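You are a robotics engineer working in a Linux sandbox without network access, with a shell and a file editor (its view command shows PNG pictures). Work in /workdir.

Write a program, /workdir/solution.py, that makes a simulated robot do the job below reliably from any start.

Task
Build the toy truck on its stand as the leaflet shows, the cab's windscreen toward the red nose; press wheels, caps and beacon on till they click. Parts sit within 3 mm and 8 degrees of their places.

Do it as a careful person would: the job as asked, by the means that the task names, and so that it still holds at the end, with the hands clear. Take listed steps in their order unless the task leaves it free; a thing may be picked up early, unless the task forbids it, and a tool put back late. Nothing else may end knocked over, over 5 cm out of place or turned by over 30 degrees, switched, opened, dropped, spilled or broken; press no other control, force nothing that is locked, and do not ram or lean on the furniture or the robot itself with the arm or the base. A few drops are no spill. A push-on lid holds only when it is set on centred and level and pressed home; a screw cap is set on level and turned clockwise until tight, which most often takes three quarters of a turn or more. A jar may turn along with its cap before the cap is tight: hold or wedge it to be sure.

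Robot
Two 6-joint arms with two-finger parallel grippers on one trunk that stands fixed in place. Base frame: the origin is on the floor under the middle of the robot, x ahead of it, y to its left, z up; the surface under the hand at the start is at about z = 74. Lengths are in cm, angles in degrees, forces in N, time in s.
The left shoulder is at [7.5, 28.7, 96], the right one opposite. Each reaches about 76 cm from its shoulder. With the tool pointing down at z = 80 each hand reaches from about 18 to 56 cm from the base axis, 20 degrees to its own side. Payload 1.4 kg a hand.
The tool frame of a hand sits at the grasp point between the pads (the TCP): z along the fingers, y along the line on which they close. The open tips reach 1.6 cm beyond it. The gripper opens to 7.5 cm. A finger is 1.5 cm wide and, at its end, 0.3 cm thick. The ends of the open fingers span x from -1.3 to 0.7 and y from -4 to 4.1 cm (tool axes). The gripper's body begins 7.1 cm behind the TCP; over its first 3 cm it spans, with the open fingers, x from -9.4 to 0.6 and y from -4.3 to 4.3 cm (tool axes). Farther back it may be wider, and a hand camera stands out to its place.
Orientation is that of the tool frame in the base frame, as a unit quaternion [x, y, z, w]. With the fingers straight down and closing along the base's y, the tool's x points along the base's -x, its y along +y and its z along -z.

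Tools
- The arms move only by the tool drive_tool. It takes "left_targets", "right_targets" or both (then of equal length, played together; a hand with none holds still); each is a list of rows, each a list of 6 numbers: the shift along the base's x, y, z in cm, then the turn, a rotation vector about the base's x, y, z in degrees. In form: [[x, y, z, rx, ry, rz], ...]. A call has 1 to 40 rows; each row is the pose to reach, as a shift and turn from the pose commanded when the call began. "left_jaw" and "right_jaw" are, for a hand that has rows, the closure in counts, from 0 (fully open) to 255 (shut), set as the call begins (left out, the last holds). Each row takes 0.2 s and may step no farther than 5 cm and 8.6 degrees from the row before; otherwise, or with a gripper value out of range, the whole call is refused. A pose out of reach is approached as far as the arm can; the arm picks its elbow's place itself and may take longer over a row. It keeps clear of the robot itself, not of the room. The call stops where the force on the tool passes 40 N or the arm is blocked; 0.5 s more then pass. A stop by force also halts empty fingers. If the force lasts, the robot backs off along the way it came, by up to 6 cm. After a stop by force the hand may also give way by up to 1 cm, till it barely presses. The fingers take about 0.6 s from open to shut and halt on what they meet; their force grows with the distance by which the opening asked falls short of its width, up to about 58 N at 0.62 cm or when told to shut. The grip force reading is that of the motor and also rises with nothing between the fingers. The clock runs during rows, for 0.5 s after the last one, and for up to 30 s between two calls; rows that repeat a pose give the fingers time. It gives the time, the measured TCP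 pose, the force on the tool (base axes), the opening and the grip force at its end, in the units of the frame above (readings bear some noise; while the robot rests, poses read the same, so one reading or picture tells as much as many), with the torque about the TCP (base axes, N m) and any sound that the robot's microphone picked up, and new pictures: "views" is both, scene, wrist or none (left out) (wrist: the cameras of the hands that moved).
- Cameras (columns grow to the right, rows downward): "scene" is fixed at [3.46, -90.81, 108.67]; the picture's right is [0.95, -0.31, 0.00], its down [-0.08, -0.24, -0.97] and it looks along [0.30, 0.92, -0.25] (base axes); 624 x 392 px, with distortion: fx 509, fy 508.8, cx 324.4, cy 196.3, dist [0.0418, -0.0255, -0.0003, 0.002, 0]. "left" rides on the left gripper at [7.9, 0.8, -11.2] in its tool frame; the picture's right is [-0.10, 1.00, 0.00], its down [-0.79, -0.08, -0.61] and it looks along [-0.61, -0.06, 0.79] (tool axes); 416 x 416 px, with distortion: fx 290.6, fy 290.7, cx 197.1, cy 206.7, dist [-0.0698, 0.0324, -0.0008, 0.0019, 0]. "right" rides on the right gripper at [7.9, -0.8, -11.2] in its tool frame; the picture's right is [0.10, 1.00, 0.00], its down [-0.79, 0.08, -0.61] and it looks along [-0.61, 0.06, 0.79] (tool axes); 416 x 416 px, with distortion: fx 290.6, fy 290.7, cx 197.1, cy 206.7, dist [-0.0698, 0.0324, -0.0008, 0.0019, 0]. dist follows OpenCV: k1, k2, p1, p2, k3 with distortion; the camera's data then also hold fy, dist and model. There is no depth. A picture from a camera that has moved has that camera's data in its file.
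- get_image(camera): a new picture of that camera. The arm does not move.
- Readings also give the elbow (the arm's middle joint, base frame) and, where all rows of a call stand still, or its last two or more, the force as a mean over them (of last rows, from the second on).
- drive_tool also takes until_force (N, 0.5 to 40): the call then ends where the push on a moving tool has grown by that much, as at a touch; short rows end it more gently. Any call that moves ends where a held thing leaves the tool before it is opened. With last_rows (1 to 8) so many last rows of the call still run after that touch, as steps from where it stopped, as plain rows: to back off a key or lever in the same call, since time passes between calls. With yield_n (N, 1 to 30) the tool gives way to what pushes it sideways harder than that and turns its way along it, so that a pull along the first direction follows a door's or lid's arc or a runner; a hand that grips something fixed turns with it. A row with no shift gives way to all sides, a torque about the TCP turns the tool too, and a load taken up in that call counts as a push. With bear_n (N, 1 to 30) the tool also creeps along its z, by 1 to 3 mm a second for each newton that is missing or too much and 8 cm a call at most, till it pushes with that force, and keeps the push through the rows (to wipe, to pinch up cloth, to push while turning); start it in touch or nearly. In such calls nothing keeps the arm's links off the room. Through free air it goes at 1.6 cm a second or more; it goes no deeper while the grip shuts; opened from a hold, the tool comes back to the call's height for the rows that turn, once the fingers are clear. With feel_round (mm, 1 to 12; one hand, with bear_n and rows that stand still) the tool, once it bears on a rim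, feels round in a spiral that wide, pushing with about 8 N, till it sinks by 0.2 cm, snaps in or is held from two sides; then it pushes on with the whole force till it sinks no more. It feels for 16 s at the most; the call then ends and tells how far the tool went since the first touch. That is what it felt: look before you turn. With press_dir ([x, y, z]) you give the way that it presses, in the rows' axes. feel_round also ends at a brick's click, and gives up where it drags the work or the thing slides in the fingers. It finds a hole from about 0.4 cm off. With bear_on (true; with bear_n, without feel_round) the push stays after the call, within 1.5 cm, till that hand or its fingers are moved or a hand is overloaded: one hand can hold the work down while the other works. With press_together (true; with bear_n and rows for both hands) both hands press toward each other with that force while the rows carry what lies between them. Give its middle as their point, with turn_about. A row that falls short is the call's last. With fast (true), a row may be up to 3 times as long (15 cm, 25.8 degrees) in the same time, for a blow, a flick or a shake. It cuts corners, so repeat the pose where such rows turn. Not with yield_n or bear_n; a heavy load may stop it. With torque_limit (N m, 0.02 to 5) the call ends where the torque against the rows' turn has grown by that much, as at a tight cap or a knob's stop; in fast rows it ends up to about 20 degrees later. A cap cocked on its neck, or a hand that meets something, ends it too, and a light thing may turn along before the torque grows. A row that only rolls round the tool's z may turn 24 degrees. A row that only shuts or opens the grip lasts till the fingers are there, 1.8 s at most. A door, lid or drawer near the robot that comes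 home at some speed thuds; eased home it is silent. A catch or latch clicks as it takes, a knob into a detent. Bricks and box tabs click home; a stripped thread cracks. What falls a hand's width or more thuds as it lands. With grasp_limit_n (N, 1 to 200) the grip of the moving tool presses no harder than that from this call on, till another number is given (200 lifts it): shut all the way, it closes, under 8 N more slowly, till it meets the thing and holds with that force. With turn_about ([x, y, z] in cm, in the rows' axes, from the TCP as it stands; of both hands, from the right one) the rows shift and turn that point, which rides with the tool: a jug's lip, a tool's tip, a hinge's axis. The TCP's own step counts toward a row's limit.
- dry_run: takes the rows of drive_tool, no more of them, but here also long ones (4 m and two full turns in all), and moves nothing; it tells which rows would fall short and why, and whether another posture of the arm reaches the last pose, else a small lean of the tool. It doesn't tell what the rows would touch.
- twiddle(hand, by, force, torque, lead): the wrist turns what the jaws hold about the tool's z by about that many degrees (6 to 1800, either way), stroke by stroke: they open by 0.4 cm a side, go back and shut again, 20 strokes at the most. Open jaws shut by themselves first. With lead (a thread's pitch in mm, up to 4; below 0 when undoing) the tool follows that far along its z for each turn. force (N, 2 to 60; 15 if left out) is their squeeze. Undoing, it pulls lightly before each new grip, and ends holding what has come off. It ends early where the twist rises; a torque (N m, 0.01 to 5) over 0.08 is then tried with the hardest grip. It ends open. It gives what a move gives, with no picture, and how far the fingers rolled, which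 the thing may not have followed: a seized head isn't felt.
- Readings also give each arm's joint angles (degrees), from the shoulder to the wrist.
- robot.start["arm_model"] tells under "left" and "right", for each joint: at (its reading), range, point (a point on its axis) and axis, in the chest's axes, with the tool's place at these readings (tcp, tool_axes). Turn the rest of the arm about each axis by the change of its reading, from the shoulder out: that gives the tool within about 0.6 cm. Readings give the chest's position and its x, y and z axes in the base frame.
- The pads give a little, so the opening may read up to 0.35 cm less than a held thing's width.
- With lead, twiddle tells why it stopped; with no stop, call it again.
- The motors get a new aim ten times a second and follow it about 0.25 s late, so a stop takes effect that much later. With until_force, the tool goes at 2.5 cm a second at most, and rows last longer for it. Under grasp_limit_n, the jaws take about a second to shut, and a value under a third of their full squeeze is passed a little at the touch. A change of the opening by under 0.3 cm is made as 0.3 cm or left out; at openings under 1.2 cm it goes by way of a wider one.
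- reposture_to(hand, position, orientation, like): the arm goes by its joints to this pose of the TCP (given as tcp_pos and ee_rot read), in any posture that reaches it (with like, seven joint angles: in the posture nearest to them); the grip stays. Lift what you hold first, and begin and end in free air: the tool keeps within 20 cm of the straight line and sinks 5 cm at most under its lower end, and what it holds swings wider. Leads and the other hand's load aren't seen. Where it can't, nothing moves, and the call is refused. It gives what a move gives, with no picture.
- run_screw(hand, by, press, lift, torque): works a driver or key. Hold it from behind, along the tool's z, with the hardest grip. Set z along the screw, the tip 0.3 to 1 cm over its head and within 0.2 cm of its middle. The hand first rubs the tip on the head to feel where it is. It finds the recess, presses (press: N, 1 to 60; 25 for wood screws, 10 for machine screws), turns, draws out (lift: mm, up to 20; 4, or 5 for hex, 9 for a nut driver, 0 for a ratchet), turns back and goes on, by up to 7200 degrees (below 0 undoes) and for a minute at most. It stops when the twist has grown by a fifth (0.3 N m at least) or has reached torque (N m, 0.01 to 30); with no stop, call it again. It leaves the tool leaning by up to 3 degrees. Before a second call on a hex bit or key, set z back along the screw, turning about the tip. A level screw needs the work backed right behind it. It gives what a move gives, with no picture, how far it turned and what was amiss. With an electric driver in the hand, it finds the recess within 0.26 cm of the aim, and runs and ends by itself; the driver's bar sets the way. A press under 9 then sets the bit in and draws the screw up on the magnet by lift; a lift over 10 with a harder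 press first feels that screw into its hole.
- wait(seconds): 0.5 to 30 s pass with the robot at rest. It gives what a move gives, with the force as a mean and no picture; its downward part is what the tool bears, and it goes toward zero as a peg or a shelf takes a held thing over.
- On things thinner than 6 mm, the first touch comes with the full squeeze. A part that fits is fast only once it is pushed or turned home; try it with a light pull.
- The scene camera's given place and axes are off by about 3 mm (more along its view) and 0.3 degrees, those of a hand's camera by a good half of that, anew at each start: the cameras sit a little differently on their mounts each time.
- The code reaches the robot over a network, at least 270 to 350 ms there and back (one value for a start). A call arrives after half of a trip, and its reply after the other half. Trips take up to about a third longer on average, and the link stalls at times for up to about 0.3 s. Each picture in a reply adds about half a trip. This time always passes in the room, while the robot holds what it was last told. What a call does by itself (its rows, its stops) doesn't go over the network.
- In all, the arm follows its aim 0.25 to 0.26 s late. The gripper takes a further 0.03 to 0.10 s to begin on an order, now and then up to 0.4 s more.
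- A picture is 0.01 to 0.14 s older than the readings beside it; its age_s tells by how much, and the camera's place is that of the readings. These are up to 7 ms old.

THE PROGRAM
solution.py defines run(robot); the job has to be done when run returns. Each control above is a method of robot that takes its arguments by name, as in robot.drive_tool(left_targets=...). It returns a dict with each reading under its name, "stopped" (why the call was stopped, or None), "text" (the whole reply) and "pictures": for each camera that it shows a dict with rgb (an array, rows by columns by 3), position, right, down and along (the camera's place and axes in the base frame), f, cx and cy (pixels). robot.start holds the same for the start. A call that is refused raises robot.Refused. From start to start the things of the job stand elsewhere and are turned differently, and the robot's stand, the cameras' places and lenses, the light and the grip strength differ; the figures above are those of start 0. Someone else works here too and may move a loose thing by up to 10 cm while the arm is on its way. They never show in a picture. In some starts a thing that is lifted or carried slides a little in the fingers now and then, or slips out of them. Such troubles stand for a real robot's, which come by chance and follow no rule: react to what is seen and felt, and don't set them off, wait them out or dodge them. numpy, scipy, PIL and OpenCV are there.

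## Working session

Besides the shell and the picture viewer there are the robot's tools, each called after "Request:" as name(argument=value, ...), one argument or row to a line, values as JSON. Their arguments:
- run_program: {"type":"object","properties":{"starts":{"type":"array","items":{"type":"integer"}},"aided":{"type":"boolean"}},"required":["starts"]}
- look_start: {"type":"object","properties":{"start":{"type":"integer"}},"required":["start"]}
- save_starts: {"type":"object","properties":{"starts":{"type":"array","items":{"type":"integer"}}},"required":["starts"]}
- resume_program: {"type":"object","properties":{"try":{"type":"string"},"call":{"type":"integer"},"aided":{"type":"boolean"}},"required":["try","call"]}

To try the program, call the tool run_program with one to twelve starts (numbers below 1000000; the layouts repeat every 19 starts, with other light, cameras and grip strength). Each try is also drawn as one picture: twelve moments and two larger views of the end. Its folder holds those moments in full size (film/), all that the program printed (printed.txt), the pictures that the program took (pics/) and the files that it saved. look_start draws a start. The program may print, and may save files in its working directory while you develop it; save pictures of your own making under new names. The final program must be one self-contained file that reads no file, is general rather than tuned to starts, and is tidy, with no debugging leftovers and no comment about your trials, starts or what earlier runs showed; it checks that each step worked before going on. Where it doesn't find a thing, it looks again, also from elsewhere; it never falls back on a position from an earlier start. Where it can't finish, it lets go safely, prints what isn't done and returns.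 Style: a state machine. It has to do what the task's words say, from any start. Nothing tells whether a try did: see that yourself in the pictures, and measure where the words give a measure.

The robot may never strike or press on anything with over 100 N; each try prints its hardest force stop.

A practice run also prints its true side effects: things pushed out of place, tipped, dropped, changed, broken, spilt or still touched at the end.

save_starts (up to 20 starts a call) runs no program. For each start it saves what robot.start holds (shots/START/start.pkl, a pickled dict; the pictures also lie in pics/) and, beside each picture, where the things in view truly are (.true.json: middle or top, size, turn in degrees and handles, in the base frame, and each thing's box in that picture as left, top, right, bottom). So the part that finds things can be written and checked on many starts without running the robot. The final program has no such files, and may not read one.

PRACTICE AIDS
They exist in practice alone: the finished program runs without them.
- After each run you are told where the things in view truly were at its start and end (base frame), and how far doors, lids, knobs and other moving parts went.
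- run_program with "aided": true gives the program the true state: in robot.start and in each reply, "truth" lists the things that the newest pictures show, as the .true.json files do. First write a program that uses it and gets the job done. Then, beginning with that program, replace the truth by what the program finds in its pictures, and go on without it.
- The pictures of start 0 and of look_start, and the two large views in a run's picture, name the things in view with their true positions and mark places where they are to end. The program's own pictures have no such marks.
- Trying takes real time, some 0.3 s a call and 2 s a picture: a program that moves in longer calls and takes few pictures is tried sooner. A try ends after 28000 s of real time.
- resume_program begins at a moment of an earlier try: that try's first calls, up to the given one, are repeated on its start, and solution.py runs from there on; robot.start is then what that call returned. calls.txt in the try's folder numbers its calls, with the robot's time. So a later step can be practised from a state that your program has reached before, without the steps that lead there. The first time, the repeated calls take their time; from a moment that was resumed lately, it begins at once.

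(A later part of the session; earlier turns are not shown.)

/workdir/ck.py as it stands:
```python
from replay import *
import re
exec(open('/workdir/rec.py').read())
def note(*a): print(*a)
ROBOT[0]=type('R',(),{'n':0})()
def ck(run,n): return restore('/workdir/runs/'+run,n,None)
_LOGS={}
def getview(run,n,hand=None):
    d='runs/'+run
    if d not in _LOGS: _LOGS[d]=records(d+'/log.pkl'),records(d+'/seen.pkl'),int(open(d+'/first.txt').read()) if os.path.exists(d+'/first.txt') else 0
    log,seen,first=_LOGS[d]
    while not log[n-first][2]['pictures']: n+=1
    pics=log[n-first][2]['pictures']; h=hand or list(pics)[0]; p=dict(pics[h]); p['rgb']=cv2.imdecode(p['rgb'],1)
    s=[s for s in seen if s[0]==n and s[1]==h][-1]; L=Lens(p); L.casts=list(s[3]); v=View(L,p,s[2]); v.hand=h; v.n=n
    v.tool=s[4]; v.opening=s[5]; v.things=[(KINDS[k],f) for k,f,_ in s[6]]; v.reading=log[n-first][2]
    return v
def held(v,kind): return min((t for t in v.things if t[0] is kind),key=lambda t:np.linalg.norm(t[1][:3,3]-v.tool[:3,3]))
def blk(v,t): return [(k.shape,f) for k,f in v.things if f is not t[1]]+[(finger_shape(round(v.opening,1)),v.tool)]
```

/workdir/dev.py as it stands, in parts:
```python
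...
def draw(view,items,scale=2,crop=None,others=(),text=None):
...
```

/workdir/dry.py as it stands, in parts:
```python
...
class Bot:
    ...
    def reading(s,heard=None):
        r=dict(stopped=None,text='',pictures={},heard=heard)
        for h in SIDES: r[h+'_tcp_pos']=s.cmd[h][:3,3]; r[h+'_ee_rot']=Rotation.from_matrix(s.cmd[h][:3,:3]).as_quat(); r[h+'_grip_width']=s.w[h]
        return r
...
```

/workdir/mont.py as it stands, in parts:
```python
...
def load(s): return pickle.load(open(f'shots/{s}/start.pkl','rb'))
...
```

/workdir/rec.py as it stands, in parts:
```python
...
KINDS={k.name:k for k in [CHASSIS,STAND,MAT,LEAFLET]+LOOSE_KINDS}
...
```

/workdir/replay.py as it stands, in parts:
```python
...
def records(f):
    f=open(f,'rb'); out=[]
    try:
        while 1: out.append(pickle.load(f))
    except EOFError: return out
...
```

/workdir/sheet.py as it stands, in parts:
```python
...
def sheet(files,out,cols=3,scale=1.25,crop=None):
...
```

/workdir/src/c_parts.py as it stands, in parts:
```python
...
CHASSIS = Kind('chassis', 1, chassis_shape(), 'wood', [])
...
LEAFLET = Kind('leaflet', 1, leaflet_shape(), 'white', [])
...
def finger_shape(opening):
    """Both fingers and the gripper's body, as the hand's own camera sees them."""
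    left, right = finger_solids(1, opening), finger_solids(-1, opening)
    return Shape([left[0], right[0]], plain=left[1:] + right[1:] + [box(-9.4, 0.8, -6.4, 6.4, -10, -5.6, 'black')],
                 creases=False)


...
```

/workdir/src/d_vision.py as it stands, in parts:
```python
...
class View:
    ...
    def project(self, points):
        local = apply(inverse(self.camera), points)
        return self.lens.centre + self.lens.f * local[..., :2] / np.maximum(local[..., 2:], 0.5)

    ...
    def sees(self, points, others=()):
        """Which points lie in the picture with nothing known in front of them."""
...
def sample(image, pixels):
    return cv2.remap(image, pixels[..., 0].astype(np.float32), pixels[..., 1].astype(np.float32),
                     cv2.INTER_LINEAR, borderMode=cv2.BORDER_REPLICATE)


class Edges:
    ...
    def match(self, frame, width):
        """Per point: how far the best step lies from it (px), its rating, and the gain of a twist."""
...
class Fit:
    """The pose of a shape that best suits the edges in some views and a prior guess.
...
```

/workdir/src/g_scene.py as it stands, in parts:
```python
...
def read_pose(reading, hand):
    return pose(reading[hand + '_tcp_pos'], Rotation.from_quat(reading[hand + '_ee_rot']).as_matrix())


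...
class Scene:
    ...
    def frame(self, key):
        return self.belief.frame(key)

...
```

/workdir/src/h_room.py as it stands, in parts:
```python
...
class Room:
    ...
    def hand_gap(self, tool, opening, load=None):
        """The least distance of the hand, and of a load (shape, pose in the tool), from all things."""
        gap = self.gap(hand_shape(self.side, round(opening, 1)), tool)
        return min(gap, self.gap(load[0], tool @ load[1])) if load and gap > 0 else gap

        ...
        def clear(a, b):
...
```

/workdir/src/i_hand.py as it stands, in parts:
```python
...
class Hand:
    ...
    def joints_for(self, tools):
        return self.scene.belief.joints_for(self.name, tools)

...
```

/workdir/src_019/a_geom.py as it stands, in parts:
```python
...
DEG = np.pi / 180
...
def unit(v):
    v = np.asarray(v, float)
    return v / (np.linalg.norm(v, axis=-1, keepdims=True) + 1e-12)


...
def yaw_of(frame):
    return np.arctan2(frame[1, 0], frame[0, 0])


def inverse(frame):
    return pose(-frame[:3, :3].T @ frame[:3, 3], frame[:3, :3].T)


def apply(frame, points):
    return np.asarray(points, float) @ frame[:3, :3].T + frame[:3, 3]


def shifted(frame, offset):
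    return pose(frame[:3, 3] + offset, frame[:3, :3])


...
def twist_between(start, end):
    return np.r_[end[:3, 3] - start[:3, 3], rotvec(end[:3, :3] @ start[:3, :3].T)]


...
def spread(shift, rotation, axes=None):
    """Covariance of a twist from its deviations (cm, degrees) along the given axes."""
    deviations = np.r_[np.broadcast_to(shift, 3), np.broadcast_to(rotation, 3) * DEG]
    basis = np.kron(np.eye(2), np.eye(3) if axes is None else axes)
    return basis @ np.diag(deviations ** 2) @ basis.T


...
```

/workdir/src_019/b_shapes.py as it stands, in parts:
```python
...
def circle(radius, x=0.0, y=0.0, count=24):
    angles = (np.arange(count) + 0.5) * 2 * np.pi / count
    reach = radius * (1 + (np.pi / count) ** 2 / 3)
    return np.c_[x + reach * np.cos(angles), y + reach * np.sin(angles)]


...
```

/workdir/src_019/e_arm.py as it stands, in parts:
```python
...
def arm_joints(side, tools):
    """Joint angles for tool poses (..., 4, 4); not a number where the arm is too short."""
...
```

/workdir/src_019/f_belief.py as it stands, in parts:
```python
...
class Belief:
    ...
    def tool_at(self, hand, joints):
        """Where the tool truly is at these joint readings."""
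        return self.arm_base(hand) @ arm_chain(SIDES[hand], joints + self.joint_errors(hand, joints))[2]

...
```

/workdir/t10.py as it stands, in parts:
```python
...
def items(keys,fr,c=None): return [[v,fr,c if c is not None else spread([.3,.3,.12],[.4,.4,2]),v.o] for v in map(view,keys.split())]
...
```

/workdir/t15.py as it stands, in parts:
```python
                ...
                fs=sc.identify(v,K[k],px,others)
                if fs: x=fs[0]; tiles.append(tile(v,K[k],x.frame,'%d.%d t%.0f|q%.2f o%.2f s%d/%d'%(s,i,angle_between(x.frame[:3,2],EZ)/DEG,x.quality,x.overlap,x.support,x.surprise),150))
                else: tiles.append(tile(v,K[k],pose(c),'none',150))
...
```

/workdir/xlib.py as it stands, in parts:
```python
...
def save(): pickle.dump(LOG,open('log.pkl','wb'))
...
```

View /workdir/v/a.png

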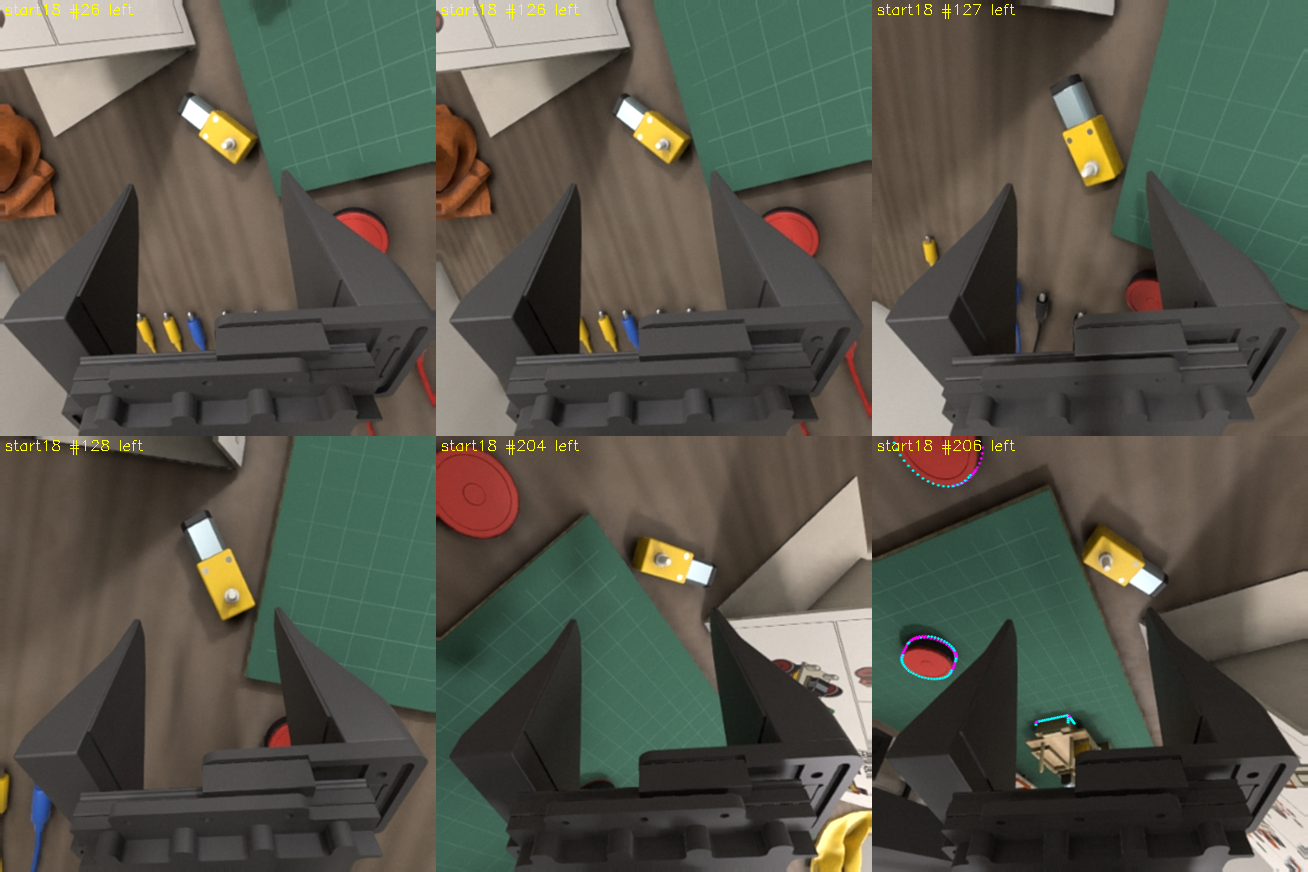

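```bash
cd /workdir; export OMP_NUM_THREADS=1 OPENBLAS_NUM_THREADS=1; cat > t68.py <<'E'
from ck import *
import sys,glob
for d in sorted(glob.glob('runs/020_*')+glob.glob('runs/019_*')):
    seen=records(d+'/seen.pkl'); out=[]; first=None
    for s in seen:
        th={k:(f,t) for k,f,t in s[6]}
        if 'leaflet' in th:
            L=inverse(th['mat'][0])@th['leaflet'][0]; out.append((s[0],L[:3,3].round(1).tolist(),round(yaw_of(L)/DEG,1),th['leaflet'][1]))
    print(d[5:],out[0][:3] if out else None,out[min(40,len(out)-1)][:3] if out else None,out[-1][:3] if out else None,sum(o[3] for o in out),len(out))
E
python3 t68.py; python3 - <<'E'
import json,glob
for s in (18,4,10):
    f=sorted(glob.glob('/workdir/shots/%d/pics/*scene*.true.json'%s)+glob.glob('/workdir/shots/%d/*scene*.true.json'%s))
    d=json.load(open(f[0])); t=d['things'] if isinstance(d,dict) else d
    print(s,sorted(set(x['name'] for x in t)))
E
```

```text
019_start1 (4, [-10.5, 12.8, -1.1], np.float64(0.8)) (50, [-10.5, 12.5, -0.8], np.float64(0.4)) (653, [-10.6, 12.3, -0.6], np.float64(0.7)) 151 490
019_start10 (4, [-6.6, 14.3, -1.1], np.float64(1.8)) (54, [-6.7, 14.1, -0.8], np.float64(1.9)) (485, [-6.8, 13.8, -0.6], np.float64(2.1)) 130 344
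019_start11 (4, [-0.8, 15.2, -1.1], np.float64(0.2)) (52, [-1.1, 15.2, -1.1], np.float64(-0.1)) (900, [-1.6, 14.6, -0.7], np.float64(0.1)) 225 712
019_start13 (4, [2.5, 14.9, -1.1], np.float64(2.2)) (52, [2.2, 14.8, -1.1], np.float64(2.8)) (406, [2.3, 14.7, -1.2], np.float64(3.6)) 117 308
019_start15 (4, [-3.2, 15.2, -1.3], np.float64(-2.0)) (55, [-1.8, 14.8, -0.9], np.float64(-3.2)) (647, [-0.8, 14.7, -0.6], np.float64(-1.3)) 213 413
019_start16 (4, [3.1, 14.7, -1.1], np.float64(-1.1)) (52, [2.7, 14.5, -1.0], np.float64(-0.7)) (458, [2.8, 14.2, -0.7], np.float64(-0.9)) 165 327
019_start17 (4, [-0.9, 13.6, -1.1], np.float64(1.3)) (56, [-1.9, 13.5, -1.1], np.float64(0.6)) (668, [-2.2, 13.1, -0.7], np.float64(1.3)) 222 471
019_start2 (4, [5.5, 13.5, -1.1], np.float64(-2.5)) (52, [5.8, 13.3, -0.9], np.float64(-2.6)) (569, [5.9, 13.5, -0.8], np.float64(-3.2)) 102 416
019_start3 (4, [5.3, 15.4, -1.1], np.float64(1.4)) (54, [5.3, 15.1, -0.9], np.float64(0.8)) (557, [5.2, 14.9, -0.7], np.float64(0.7)) 163 384
019_start4 (4, [-4.0, 13.6, -1.1], np.float64(2.0)) (54, [-4.2, 13.4, -0.8], np.float64(1.6)) (443, [-4.4, 13.2, -0.7], np.float64(2.1)) 99 306
019_start7 (4, [-7.7, 15.0, -1.1], np.float64(-1.2)) (53, [-8.0, 14.8, -0.9], np.float64(-1.9)) (595, [-8.1, 14.6, -0.7], np.float64(-1.8)) 158 437
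019_start8 (4, [6.5, 14.2, -1.1], np.float64(2.8)) (54, [7.0, 13.9, -0.8], np.float64(3.1)) (468, [7.0, 13.7, -0.7], np.float64(2.9)) 141 342
020_start0 (4, [4.5, 14.0, -1.1], np.float64(-1.1)) (51, [5.3, 13.7, -0.7], np.float64(-0.0)) (898, [5.2, 13.6, -0.6], np.float64(0.2)) 377 655
020_start10 (4, [-6.6, 14.4, -1.1], np.float64(1.8)) (56, [-6.7, 14.0, -0.8], np.float64(1.9)) (582, [-6.8, 13.9, -0.7], np.float64(2.0)) 186 383
020_start11 (4, [-1.0, 15.2, -1.1], np.float64(0.0)) (55, [-1.5, 15.0, -1.1], np.float64(-0.5)) (529, [-1.5, 14.9, -1.1], np.float64(-0.4)) 127 367
020_start12 (4, [3.4, 16.0, -1.0], np.float64(0.3)) (53, [3.6, 15.9, -1.0], np.float64(0.5)) (515, [3.6, 15.6, -0.7], np.float64(-0.3)) 190 366
020_start13 (4, [2.4, 14.9, -1.1], np.float64(2.1)) (51, [2.3, 14.6, -1.1], np.float64(2.9)) (535, [2.5, 14.4, -0.8], np.float64(2.4)) 172 382
020_start14 (4, [4.4, 16.0, -1.1], np.float64(1.5)) (56, [4.7, 15.8, -1.0], np.float64(2.2)) (645, [4.9, 15.6, -0.7], np.float64(1.6)) 237 467
020_start18 (4, [-6.3, 14.2, -1.1], np.float64(1.3)) (50, [-6.4, 14.0, -0.9], np.float64(1.2)) (308, [-6.5, 13.8, -0.7], np.float64(1.3)) 69 242
020_start3 (4, [5.7, 15.4, -1.2], np.float64(1.1)) (53, [5.6, 15.2, -1.1], np.float64(0.8)) (461, [5.6, 15.0, -0.8], np.float64(0.7)) 144 338
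020_start4 (4, [-4.0, 13.6, -1.1], np.float64(1.9)) (54, [-4.2, 13.3, -0.8], np.float64(1.9)) (657, [-4.4, 13.2, -0.7], np.float64(2.0)) 213 463
020_start5 (4, [3.6, 15.0, -1.1], np.float64(-1.7)) (54, [3.0, 14.9, -1.1], np.float64(-1.6)) (574, [2.9, 14.6, -1.1], np.float64(-1.0)) 151 393
020_start6 (4, [4.6, 14.8, -1.1], np.float64(4.3)) (55, [4.3, 14.7, -1.0], np.float64(4.1)) (365, [4.2, 14.6, -0.9], np.float64(4.5)) 114 237
020_start9 (4, [-6.9, 14.0, -1.1], np.float64(1.4)) (56, [-6.6, 13.8, -0.8], np.float64(1.4)) (445, [-6.6, 13.6, -0.7], np.float64(1.2)) 98 307
18 ['battery pack', 'bottle cap wheel', 'drive motor', 'post cap', 'spacer', 'truck cab', 'truck deck']
4 ['battery pack', 'bottle cap wheel', 'drive motor', 'post cap', 'spacer', 'truck cab', 'truck deck']
10 ['battery pack', 'bottle cap wheel', 'drive motor', 'post cap', 'spacer', 'truck cab', 'truck deck']
```

```bash
cd /workdir; export OMP_NUM_THREADS=1 OPENBLAS_NUM_THREADS=1; cat > t69.py <<'E'
from ck import *
import sys
ims=[]
for a in sys.argv[1:]:
    run,n=a.split(':'); run=run.replace('_','_start'); v=getview(run,int(n))
    if not any(k is LEAFLET for k,f in v.things): v2=getview(run,int(n)+2); L=[f for k,f in v2.things if k is LEAFLET]
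    else: L=[f for k,f in v.things if k is LEAFLET]
    ims.append(draw(v,[(LEAFLET.shape,L[0])],0.78,None,text=a))
sheet(ims,'v/a.png',4,1)
E
python3 t69.py 020_18:3 020_18:26 020_10:3 020_9:3 019_1:3 019_7:3 020_4:3 020_3:3
```

```text
(no output)
```

View /workdir/v/a.png

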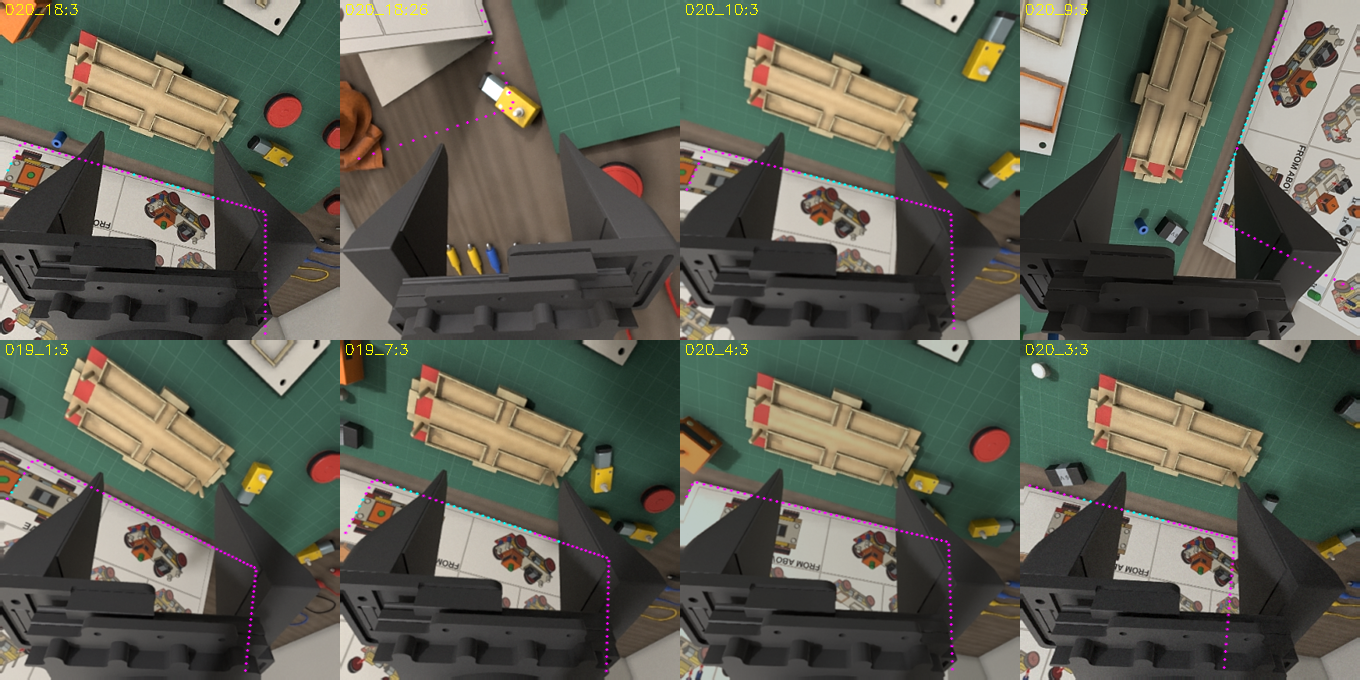

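```bash
cd /workdir; export OMP_NUM_THREADS=1 OPENBLAS_NUM_THREADS=1; sed -n 1,110p src/h_room.py; cat > t70.py <<'E'
from ck import *
job,st=ck('020_start9',343); h=job.hand
room=h.room()
for n in (339,340,341,342,343):
    r=records('runs/020_start9/log.pkl')[n][2]; j=arm_joints(-1,read_pose(r,'right')); T=job.scene.belief.tool_at('right',j)
    print(n,round(room.hand_gap(T,4.1),2),apply(T,(7.9,-0.78,-11.3)).round(1),T[:3,2].round(2))
E
python3 t70.py
```

```text
# ---------------------------------------------------------------- keeping clear

OPEN = 7.5
CRUISE = MAT_LEVEL + 5.5
HIGH_JOINTS = np.array([0, 0, 95, 75, 90, 0]) * DEG
REST_JOINTS = np.array([-35, -5, 98, 77, 90, 0]) * DEG
DECK_RESTS = Shape([box(-7, 7, -2, 2, -1.4, -0.45, 'any')], step=0.5)


def arm_balls(side, joints):
    """Balls (x, y, z, radius) that cover an arm from its shoulder to its fingertips."""
    points, _, tool = arm_chain(side, joints)
    knee = points[2] + (points[3] - points[2]) * 0.2
    stretches = [(points[1], points[2], 5.0, 6), (knee, points[3], 5.0, 6), (points[3], points[4], 4.0, 3)]
    balls = [np.c_[np.linspace(a, b, count), np.full(count, radius)] for a, b, radius, count in stretches]
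    hand = np.array([[-4.4, 0, -13, 3.5], [-4.4, 0, -8, 5], [-6.5, 3.5, -6.5, 3.3], [-6.5, -3.5, -6.5, 3.3],
                     [-1.5, 3.5, -6, 3.3], [-1.5, -3.5, -6, 3.3], [-1.2, 2, -1.5, 3], [-1.2, -2, -1.5, 3],
                     [3, 0, -13, 2], [8.5, 0, -12.3, 2.8]])
    return np.concatenate(balls + [np.c_[apply(tool, hand[:, :3]), hand[:, 3]]])


def ball_gap(some, others):
    return (np.linalg.norm(some[:, None, :3] - others[:, :3], axis=2) - some[:, 3:] - others[:, 3]).min()


class Room:
    """What one hand must keep clear of, as things now lie; alone, with the other arm taken to be at rest."""

    FAR = 1.5

    def __init__(self, scene, hand, without=(), alone=False):
        self.scene, self.hand, self.side = scene, hand, SIDES[hand]
        self.items = [(PLATFORM, np.eye(4))]
        self.walls = list(self.items)
        for thing in scene.things:
            if thing not in without and scene.holder(thing) != hand:
                self.items.append((thing.shape, scene.frame(thing)))
        if scene.mat:
            self.items.append((DECK_RESTS, scene.frame(scene.mat) @ ON_RESTS))
        if scene.leaflet:
            self.walls.append((LEAFLET.shape, scene.frame(scene.leaflet)))
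        elif scene.chassis:
            self.walls += [(LEAFLET.shape, scene.frame(scene.chassis) @ pose((x, 13, -3))) for x in (-8, 8)]
            self.items += self.walls[1:]
        self.backs = [inverse(frame) for _, frame in self.items]
        self.middles = np.array([apply(frame, shape.middle) for shape, frame in self.items])
        self.radii = np.array([shape.radius for shape, _ in self.items])
        self.cloud = np.concatenate([apply(frame, shape.cloud) for shape, frame in self.items])
        other = 'left' if hand == 'right' else 'right'
        self.other_arm = arm_balls(-self.side, REST_JOINTS if alone else scene.belief.joints[other])
        self.apart = min(5.5, ball_gap(arm_balls(self.side, scene.belief.joints[hand]), self.other_arm) - 0.3)

    def gap(self, shape, frame, floor=True):
        """The distance, up to FAR, between a shape at this pose and all things, the table among them."""
        points = apply(frame, shape.cloud)
        gap = min(self.FAR, points[:, 2].min() - TABLE_LEVEL) if floor else self.FAR
        near = np.linalg.norm(self.middles - apply(frame, shape.middle), axis=1) < self.radii + shape.radius + gap
        for index in np.flatnonzero(near):
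            other = self.items[index][0]
            local = other.near(apply(self.backs[index], points), gap)
            if len(local):
                gap = min(gap, other.distance(local).min())
            if gap < -0.2:
                return gap
        local = shape.near(apply(inverse(frame), self.cloud), gap)
        return min(gap, shape.distance(local).min()) if len(local) else gap

    def arm_fits(self, joints, spare=1.5):
        """Whether the arm's links are clear of the table, the leaflet, the robot and the other arm."""
        balls = arm_balls(self.side, joints)
        links = balls[6:15]
        if (links[:, 2] - links[:, 3]).min() < MAT_LEVEL + 3:
            return False
        if any((shape.distance(apply(inverse(frame), links[:, :3])) < links[:, 3]).any() for shape, frame in self.walls):
            return False
        mount = [[*(SHOULDER * [1, self.side, 1] + up * EZ), 6.5] for up in (-8, -4, 0, 3)]
        return (ball_gap(balls, self.other_arm) > self.apart + spare
                and ball_gap(balls[15:], np.r_[mount, balls[:5]]) > 0.25 + spare / 2)

    def in_view(self, tool, point):
        """Whether neither the robot nor the leaflet stands between the hand's camera and a point."""
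        eye = apply(tool, self.scene.mounts[self.hand][:3, 3])
        return not any(shape.hides(apply(inverse(frame), eye), apply(inverse(frame), [point]), 0.7, 3)[0]
                       for shape, frame in self.walls)

    def hand_gap(self, tool, opening, load=None):
        """The least distance of the hand, and of a load (shape, pose in the tool), from all things."""
        gap = self.gap(hand_shape(self.side, round(opening, 1)), tool)
        return min(gap, self.gap(load[0], tool @ load[1])) if load and gap > 0 else gap

    def lowest(self, tool, opening, load):
        points = apply(tool, hand_shape(self.side, round(opening, 1)).corners)
        return min(points[:, 2].min(), apply(tool @ load[1], load[0].corners)[:, 2].min() if load else np.inf)

    def route(self, start, end, opening, load=None, margin=1.0):
        """Joint readings that lead from start to end clear of everything, or None.

        Far from both ends the way runs higher than any part that may lie unseen on the mat.
        """
        belief = self.scene.belief
        ends = belief.tool_at(self.hand, np.array([start, end]))
        slack = np.array([min(self.hand_gap(tool, opening, load), margin) - 0.2 for tool in ends])
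        lows = np.array([self.lowest(tool, opening, load) for tool in ends])

        def clear(a, b):
            path = between(self.side, a, b, 1.5, 5 * DEG)
            tools = belief.tool_at(self.hand, path)
            for index in np.argsort(np.arange(len(path)) % 4):
                away = tools[index, :3, 3] - ends[:, :3, 3]
339 0.95 [50.9 -3.4 82.9] [ 0.57  0.42 -0.71]
340 0.54 [50.1 -3.4 82.9] [ 0.57  0.41 -0.71]
341 1.05 [50.8 -3.4 82.8] [ 0.59  0.42 -0.69]
342 0.74 [50.4 -3.4 82.4] [ 0.58  0.42 -0.7 ]
343 0.86 [51.  -3.7 83.2] [ 0.53  0.41 -0.74]
```

```bash
cd /workdir; export OMP_NUM_THREADS=1 OPENBLAS_NUM_THREADS=1; python3 show.py 020_start9 3 1 - 342 343 +343; python3 - <<'E'
from ck import *
log=records('runs/020_start9/log.pkl')
for n in (342,343,344):
    r=log[n][2]; print(n,r['clock'],r['right_ft_force'],r['right_joint angles'],r.get('heard'),r['stopped'],{k:(p.get('age_s'),np.round(p['position'],1)) for k,p in r['pictures'].items()}); print(r['text'][-300:] if n==343 else '')
E
```

```text
342 1080.1 [6.1, 2.3, -1.6] [23.7, 73.6, 0.0, 42.7, 21.4, 83.4, 33.7] None None {'right': (0.048, array([51.1, -2.9, 82. ]))}

343 1082.4 [6.1, 1.9, -0.9] [23.0, 81.7, 0.0, 24.7, 34.9, 82.0, 33.8] None None {'right': (0.031, array([51.6, -3.2, 82.8]))}
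width: 4.06
right_finger_force: 57.1
right_joint angles: [23.0, 81.7, 0.0, 24.7, 34.9, 82.0, 33.8]
right_elbow: [31.89, -19.01, 99.81]
right joints allow a turn about the tool's z of: [80.0, -150.0]
chest position: [-0.01, -0.01, 95.99]
chest axes: [[1.0, 0.0, 0.0], [0.0, 1.0, 0.0], [0.0, 0.0, 1.0]]
344 1085.5 [-7.7, -3.8, 2.0] [22.9, 74.7, 0.0, 34.5, 29.0, 82.0, 34.1] None None {}
```

View /workdir/v/a.png

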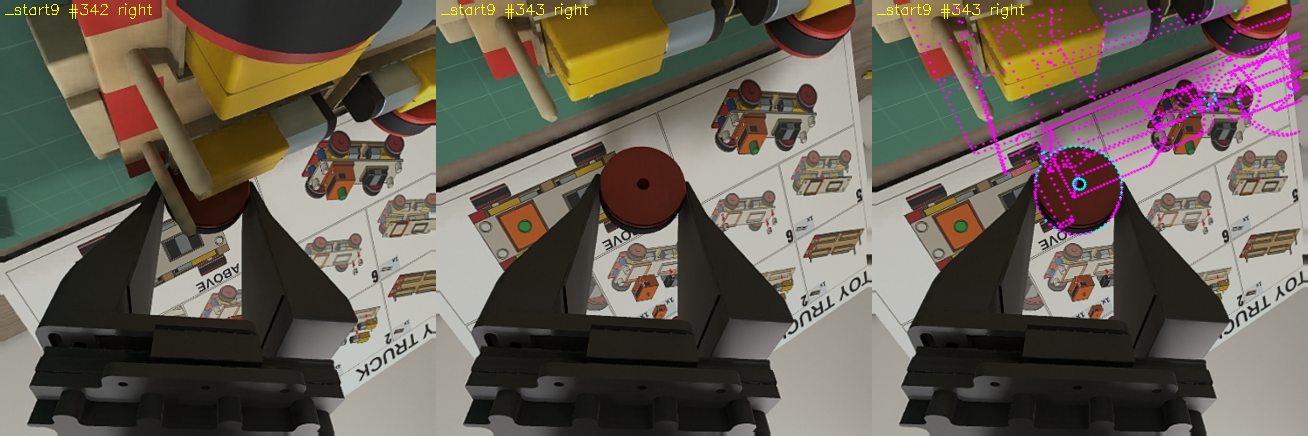

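```bash
cd /workdir; export OMP_NUM_THREADS=1 OPENBLAS_NUM_THREADS=1; cat > t71.py <<'E'
from ck import *
job,st=ck('020_start9',343); sc=job.scene; v=getview('020_start9',343)
print([(round(j['at']),j['range']) for j in job.hand.reading.get('arm_model',{}).get('right',{}).get('joints',[])] if 'arm_model' in job.hand.reading else str(records('runs/020_start9/log.pkl')[0][2]['arm_model']['right'])[:900])
C=sc.frame(sc.chassis); rng=np.random.default_rng(0); best=[]
for k in range(150):
    g=shifted(C,np.array([-1,1,-3])+rng.normal(0,1.5,3))
    f=Fit(CHASSIS.shape,g,spread(3,3),[v],[(finger_shape(4.1),v.tool)],(8,4,2,1)); best.append(f)
best.sort(key=lambda f:-f.support*f.quality)
for f in best[:4]:
    cam=C@inverse(f.frame)@v.camera; T=cam@inverse(v.camera)@v.tool
    print(round(f.quality,2),round(f.support),twist_between(v.tool,T)[:3].round(1),(twist_between(v.tool,T)[3:]/DEG).round(1),(sc.belief.joints_for('right',T)/DEG).round(1))
print((sc.belief.joints_for('right',v.tool)/DEG).round(1))
sheet([draw(v,[(CHASSIS.shape,best[0].frame)],1.2,None)],'v/a.png',1,1)
E
python3 t71.py
```

```text
{'at': [-20.12, 5.85, 0.0, 97.97, 75.89, 90.61, -19.81], 'range': [[-148.0, 173.0], [-88.0, 118.0], [0.0, 0.0], [2.0, 175.0], [-88.0, 88.0], [2.0, 178.0], [-118.0, 118.0]], 'point': [[6.0, -30.0, -4.09], [7.88, -30.69, 0.0], [7.88, -30.69, 0.0], [10.41, -31.61, 26.26], [34.09, -40.29, 26.23], [37.83, -41.66, 18.85], [34.13, -40.35, 15.3]], 'axis': [[0.0, 0.0, 1.0], [0.344, 0.939, 0.0], [0.0, 0.0, 0.0], [0.344, 0.939, 0.0], [0.344, 0.939, 0.0], [-0.939, 0.344, -0.0049], [0.001, -0.0116, -0.9999]], 'slides': [False, False, False, False, False, False, False], 'tcp': [29.74, -40.47, 2.2], 'tool_axes': [[-1.0, 0.0055, -0.0011], [0.0055, 0.9999, -0.0116], [0.001, -0.0116, -0.9999]]}
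0.41 44 [1.8 0.9 3.8] [ 2.  -4.9  0. ] [nan nan nan nan nan nan]
0.19 20 [-1.6  0.3  8.5] [-6.  -0.3 -7.5] [26.3 74.1 18.8 50.3 93.4 38.5]
0.16 23 [1.6 1.1 3.8] [ 1.6 -2.8  2.3] [nan nan nan nan nan nan]
0.35 10 [ 0.7 -0.4  8.5] [ 0.1  0.3 -1.1] [nan nan nan nan nan nan]
[23.  82.4 23.3 35.6 82.  33.9]
```

```bash
cd /workdir; export OMP_NUM_THREADS=1 OPENBLAS_NUM_THREADS=1; cat > t72.py <<'E'
from ck import *
import glob
rows=[]
for d in sorted(glob.glob('runs/020_*')+glob.glob('runs/019_*')):
    log=records(d+'/log.pkl'); seen=records(d+'/seen.pkl'); prev={}
    notes={}
    for l in open(d+'/notes.txt'):
        m=re.match(r'  #(\d+) [lr] (.*)',l)
        if m: notes[int(m[1])]=m[2]
    for s in seen:
        n,h=s[0],s[1]; r=log[n][2]
        if h not in r['pictures']: continue
        read=read_pose(r,h); j=r[h+'_joint angles']; e=twist_between(read,s[4])
        if j[3]<36: rows.append((j[3],d[5:],n,h[0],j[1],e[:3].round(1),(e[3:]/DEG).round(0),notes.get(n,'')[:44]))
rows.sort(key=lambda r:r[0])
print(len(rows))
for r in rows[:22]+rows[22::max(1,len(rows)//18)]: print(*r)
E
python3 t72.py
```

```text
Traceback (most recent call last):
  File "/workdir/t72.py", line 13, in <module>
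    read=read_pose(r,h); j=r[h+'_joint angles']; e=twist_between(read,s[4])
  File "/workdir/src/g_scene.py", line 16, in read_pose
    return pose(reading[hand + '_tcp_pos'], Rotation.from_quat(reading[hand + '_ee_rot']).as_matrix())
                ~~~~~~~^^^^^^^^^^^^^^^^^^^
KeyError: 'left_tcp_pos'
```

```bash
cd /workdir; export OMP_NUM_THREADS=1 OPENBLAS_NUM_THREADS=1; sed -i "s/if h not in r\['pictures'\]: continue/if h not in r['pictures'] or h+'_tcp_pos' not in r: continue/" t72.py; python3 t72.py
```

```text
147
24.1 020_start9 406 r 82.2 [-0.3 -0.4  0.9] [ 4. -1. -1.] NOGRID cha:5,19/6/3! sta:13,28/3/2! mot:5,17
24.7 020_start9 343 r 81.7 [-0.3 -0.4  0.9] [ 4. -1. -1.] NOGRID cha:3,16/3/2! sta:13,42/3/2! mot:4,15
25.5 020_start4 241 r 76.4 [-0.   0.3 -0.1] [-1. -3. -2.] cha:37,63/24/3 sta:67,86/22/0 mot:19,43/2/1!
25.5 020_start4 243 r 76.0 [-0.1  0.3 -0.1] [-1. -3. -2.] cha:37,62/25/1 sta:71,84/25/0 mot:30,68/3/1!
25.8 020_start4 244 r 75.7 [-0.   0.2 -0.1] [-1. -3. -2.] cha:38,66/23/1 sta:71,88/23/0 mot:59,83/54/3
26.1 020_start4 245 r 75.4 [-0.   0.3 -0.1] [-1. -3. -2.] cha:42,67/24/1 sta:76,88/24/0 mot:54,79/49/2
26.7 020_start10 352 r 71.8 [-0.5 -1.2 -0.9] [-4.  2.  2.] cha:42,81/38/6 sta:53,75/23/2 mot:64,94/57/3
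27.1 020_start4 242 r 75.2 [-0.   0.3 -0.1] [-1. -3. -2.] cha:40,65/24/1 sta:69,83/23/0 mot:19,46/1/1!
28.7 019_start16 158 r 73.3 [-0.  -0.6 -0.4] [-0.  3. -2.] cha:39,76/62/1 sta:53,68/23/1 mot:39,50/7/3!
29.0 020_start4 356 r 71.1 [ 0.   0.4 -0.5] [-2. -4. -1.] cha:59,84/48/1 sta:57,90/33/1 mot:25,60/10/0
29.4 019_start16 159 r 73.0 [-0.  -0.6 -0.4] [-0.  3. -2.] cha:38,75/59/0 sta:58,80/24/1 mot:39,52/8/2!
29.7 019_start16 164 r 72.9 [-0.1 -0.5 -0.4] [-0.  3. -2.] cha:40,76/62/1 sta:61,81/25/1 mot:45,53/9/1 
30.0 019_start17 147 l 71.0 [-0.5  1.3 -0.6] [ 4.  3. -0.] cha:50,77/83/5 sta:56,72/29/2 mot:22,52/6/0!
30.0 020_start9 323 r 79.8 [-0.5 -0.5  0.8] [ 3. -1. -1.] cha:47,69/53/9 sta:74,82/22/3 mot:58,83/17/3
30.2 020_start4 357 r 71.1 [ 0.1  0.3 -0.4] [-2. -4. -1.] cha:57,83/46/1 sta:59,90/34/2 mot:26,66/10/0
30.5 019_start17 146 l 71.1 [-0.4  1.3 -0.5] [ 4.  3. -0.] cha:49,77/75/8 sta:54,74/31/4 mot:31,69/10/0
30.6 020_start4 355 r 70.4 [ 0.   0.4 -0.5] [-2. -4. -1.] cha:60,85/47/1 sta:56,87/33/1 mot:30,63/12/0
30.7 019_start16 156 r 72.7 [ 0.  -0.5 -0.4] [-0.  3. -2.] cha:37,71/61/1 sta:58,69/23/1 mot:40,49/8/5 
30.7 019_start16 165 r 73.0 [-0.1 -0.5 -0.4] [-0.  3. -2.] cha:42,76/67/1 sta:62,75/24/1 mot:45,51/9/0 
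30.9 019_start16 162 r 72.0 [ 0.  -0.6 -0.4] [-0.  3. -2.] cha:41,75/64/0 sta:59,82/24/1 mot:30,48/7/1!
30.9 020_start9 322 r 79.3 [-0.5 -0.6  0.9] [ 3. -1. -0.] cha:46,69/52/8 sta:82,89/23/4 mot:57,81/17/1
31.1 019_start7 403 l 77.4 [-0.2  0.3  0.3] [ 2. -2. -0.] NOGRID spa:50,64/31/6
31.2 019_start16 163 r 72.2 [-0.  -0.6 -0.4] [-0.  3. -2.] cha:41,74/67/0 sta:64,86/25/1 mot:30,47/6/1!
31.8 020_start14 485 r 73.6 [ 0.2 -1.4  0. ] [-5.  2. -2.] cha:57,84/8/0 sta:73,93/5/0! whe:75,94/11/0 
32.3 019_start17 628 r 68.9 [ 0.1 -0.6 -0.1] [ 1.  1. -2.] cha:42,76/22/0 sta:59,84/37/0 dec:75,93/69/0
32.6 019_start11 302 l 74.1 [ 0.1 -0.2 -0.1] [ 2. -2.  0.] cha:45,77/52/1 sta:79,96/16/0 mot:51,70/28/0
32.9 020_start9 181 l 74.9 [0.6 0.7 0.1] [-2.  2.  3.] cha:54,89/99/0 sta:68,92/33/1 mot:54,76/66/1
33.2 020_start5 411 r 69.4 [-0.3  0.   0.1] [ 1. -3.  2.] cha:38,73/27/0 sta:51,61/15/1 dec:45,72/49/1
33.7 019_start11 301 l 73.8 [ 0.1 -0.2 -0.1] [ 2. -2.  0.] cha:47,77/54/1 sta:82,100/17/0 mot:54,77/30/
34.0 019_start15 321 r 68.4 [ 0.  -0.1 -0. ] [-0. -1. -2.] cha:53,85/52/1 sta:79,97/26/1 mot:28,61/13/0
34.3 019_start4 193 r 72.0 [ 0.1  0.2 -0.1] [-1. -3. -2.] cha:40,72/28/1 sta:63,83/23/0 mot:35,72/4/0!
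34.7 020_start12 221 r 69.0 [ 0. -0. -0.] [ 0. -0.  0.] cha:54,86/48/0 sta:64,89/17/1 mot:31,62/10/1
34.8 020_start12 455 r 69.5 [ 0.  -0.  -0.5] [-0. -1. -0.] sta:64,88/8/0 whe:55,84/9/0 cap:73,95/51/1
35.0 020_start9 445 r 73.8 [-0.3 -0.3  0.8] [ 4. -1. -0.] cha:53,84/53/3 sta:81,98/11/2 mot:67,81/12/0
35.4 020_start13 468 r 64.1 [-0.1 -0.  -0.2] [-2.  0.  2.] cha:32,83/22/0 sta:92,100/14/0 dec:43,77/50/
35.5 019_start8 272 l 69.8 [-0.5  0.   0.4] [-0. -3.  1.] cha:47,69/29/9 sta:63,85/15/2 mot:32,65/14/1
35.6 020_start9 338 r 76.9 [-0.4 -0.6  0.8] [ 3. -1. -1.] cha:54,80/63/3 sta:80,88/23/0 mot:55,79/16/0
35.8 020_start5 274 r 69.5 [-0.2 -0.1  0.4] [ 1. -3.  1.] cha:63,91/65/7 sta:72,89/13/2 mot:56,80/46/0
```

```bash
cd /workdir; export OMP_NUM_THREADS=1 OPENBLAS_NUM_THREADS=1; cat > t73.py <<'E'
from ck import *
import glob
data=[]
for d in sorted(glob.glob('runs/020_*')+glob.glob('runs/019_*')):
    run=d[5:]; L=open(d+'/notes.txt').read().split('\n'); state=None; cur=None
    for l in L:
        m=re.match(r'(\w+) @(\d+) (\w+)',l)
        if m: state,cur=m[1],m[3]; n0=int(m[2]); first=True; continue
        m=re.match(r'  #(\d+) [lr] ',l)
        if m and cur in('cap','beacon','wheel','cab') and (state=='study' or state=='bring' and first):
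            first=False; n=int(m[1])
            try: v=getview(run,n)
            except Exception: continue
            kind=KINDS[cur]
            if state=='bring': t=held(v,kind)
            else:
                try: job,_=ck(run,n0); P=job.scene.frame(job.thing)[:3,3]
                except Exception: continue
                c=[t for t in v.things if t[0] is kind]
                if not c: continue
                t=min(c,key=lambda t:np.linalg.norm(t[1][:3,3]-P))
                if np.linalg.norm(t[1][:3,3]-P)>1.5: continue
            data.append((run,n,state,cur,t[1]))
    _LOGS.clear() if '_LOGS' in globals() else __import__('ck')._LOGS.clear()
pickle.dump(data,open('ends.pkl','wb')); print(len(data))
E
time python3 t73.py; sed -n 1,94p src/d_vision.py | grep -n "smooth\|def share\|shares" 
```

```text
953
14:def colour_shares(rgb):
20:    shares = {
34:    return np.stack([shares[name] for name in COLOURS], axis=-1).astype(np.float32)
71:        self.smooth = cv2.GaussianBlur(self.rgb, (0, 0), 0.6)
72:        self.shares = colour_shares(self.smooth)
75:        self.bare = cv2.erode(colour_shares(cv2.blur(self.rgb, (5, 5)))[..., COLOURS.index('mat')], np.ones((5, 5)))
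77:    def share(self, colour):
78:        return self.shares[..., COLOURS.index(colour)]
real	1m0.822s
user	0m58.806s
sys	0m1.595s
```

```bash
cd /workdir; export OMP_NUM_THREADS=1 OPENBLAS_NUM_THREADS=1; cat > t74.py <<'E'
from ck import *
import ck as CK
data=pickle.load(open('ends.pkl','rb')); rows=[]; last=None
for run,n,state,cur,frame in data:
    if cur=='cab': continue
    if run!=last: CK._LOGS.clear(); last=run
    v=getview(run,n); kind=KINDS[cur]; reach=kind.shape.half[2]
    facing=unit(v.camera[:3,3]-frame[:3,3])@frame[:3,2]
    spots=[np.c_[circle(r,count=10),np.full(10,np.sign(facing)*reach)] for r in (0.08,0.5)]
    pts=apply(frame,np.concatenate(spots)); others=[(k.shape,f) for k,f in v.things if np.linalg.norm(f[:3,3]-frame[:3,3])>1e-6]+[(finger_shape(round(v.opening,1)),v.tool)]
    if abs(facing)<0.3 or not v.sees(pts,others).all(): continue
    light=sample(v.smooth,v.project(pts)[None])[0].max(axis=1); old=np.median(light[:10])/np.median(light[10:])
    # new: darkest spot near the middle against the ring round that spot
    offs=np.r_[[[0,0]],circle(0.1,count=6),circle(0.2,count=10)]; rs=[]
    for o in offs:
        sp=[np.c_[circle(r,*o,count=10),np.full(10,np.sign(facing)*reach)] for r in (0.08,0.42)]
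        l=sample(v.smooth,v.project(apply(frame,np.concatenate(sp)))[None])[0].max(axis=1); rs.append(l[:10].mean()/np.percentile(l[10:],25))
    c=v.project(apply(frame,(0,0,np.sign(facing)*reach))); dist=np.linalg.norm(v.camera[:3,3]-frame[:3,3]); h=int(1.3*v.lens.f/dist)
    crop=cv2.resize(cv2.getRectSubPix(np.clip(v.rgb,0,255).astype(np.uint8),(2*h,2*h),tuple(map(float,c))),(64,64),interpolation=cv2.INTER_CUBIC)
    rows.append((run,n,state,cur,facing,old,min(rs),dist,crop))
pickle.dump(rows,open('ends2.pkl','wb'))
for cur in ('cap','beacon','wheel'):
    for st in ('study','bring'):
        r=[x for x in rows if x[3]==cur and x[2]==st]; print(cur,st,len(r),np.histogram([x[6] for x in r],[0,.3,.4,.5,.6,.7,.75,.8,.85,.9,.95,2])[0],np.histogram([x[5] for x in r],[0,.3,.4,.5,.6,.7,.75,.8,.85,.9,.95,2])[0])
amb=sorted([x for x in rows if 0.45<x[6]<0.92 or 0.5<x[5]<0.85],key=lambda x:x[6])[:60]; ims=[]
for x in amb:
    im=np.zeros((92,104,3),np.uint8); im[28:,20:84]=x[8]; cv2.putText(im,'%.2f o%.2f'%(x[6],x[5]),(0,11),0,0.42,(255,255,0),1); cv2.putText(im,'f%.2f %s %s'%(x[4],x[2][0],x[3][0]),(0,24),0,0.42,(255,255,255),1); ims.append(im)
from PIL import Image
while len(ims)%12: ims.append(np.zeros_like(ims[0]))
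Image.fromarray(np.vstack([np.hstack(ims[i:i+12]) for i in range(0,len(ims),12)])).save('v/a.png')
E
time python3 t74.py
```

```text
cap study 236 [  2   2   0   1   0   3   5   5   5  12 201] [  1   3   1   0   1   2   5  10  11  12 189]
cap bring 48 [ 1  1  0  0  1  0  1  4  4 10 26] [ 1  1  0  1  4  2  1  3  1  4 30]
beacon study 7 [0 0 0 0 0 0 0 0 0 0 7] [0 0 0 0 0 0 0 0 0 0 7]
beacon bring 7 [0 0 0 0 0 0 0 0 0 0 7] [0 0 0 0 0 0 0 0 0 0 7]
wheel study 164 [  1   2   1   5   5   1   0   0   0   2 147] [  1   2   1   3   3   5   0   0   0   2 147]
wheel bring 118 [35 25 13  1  0  0  0  0  0  0 44] [31 28 13  2  0  0  0  0  0  0 44]
real	0m54.966s
user	0m52.876s
sys	0m1.324s
```

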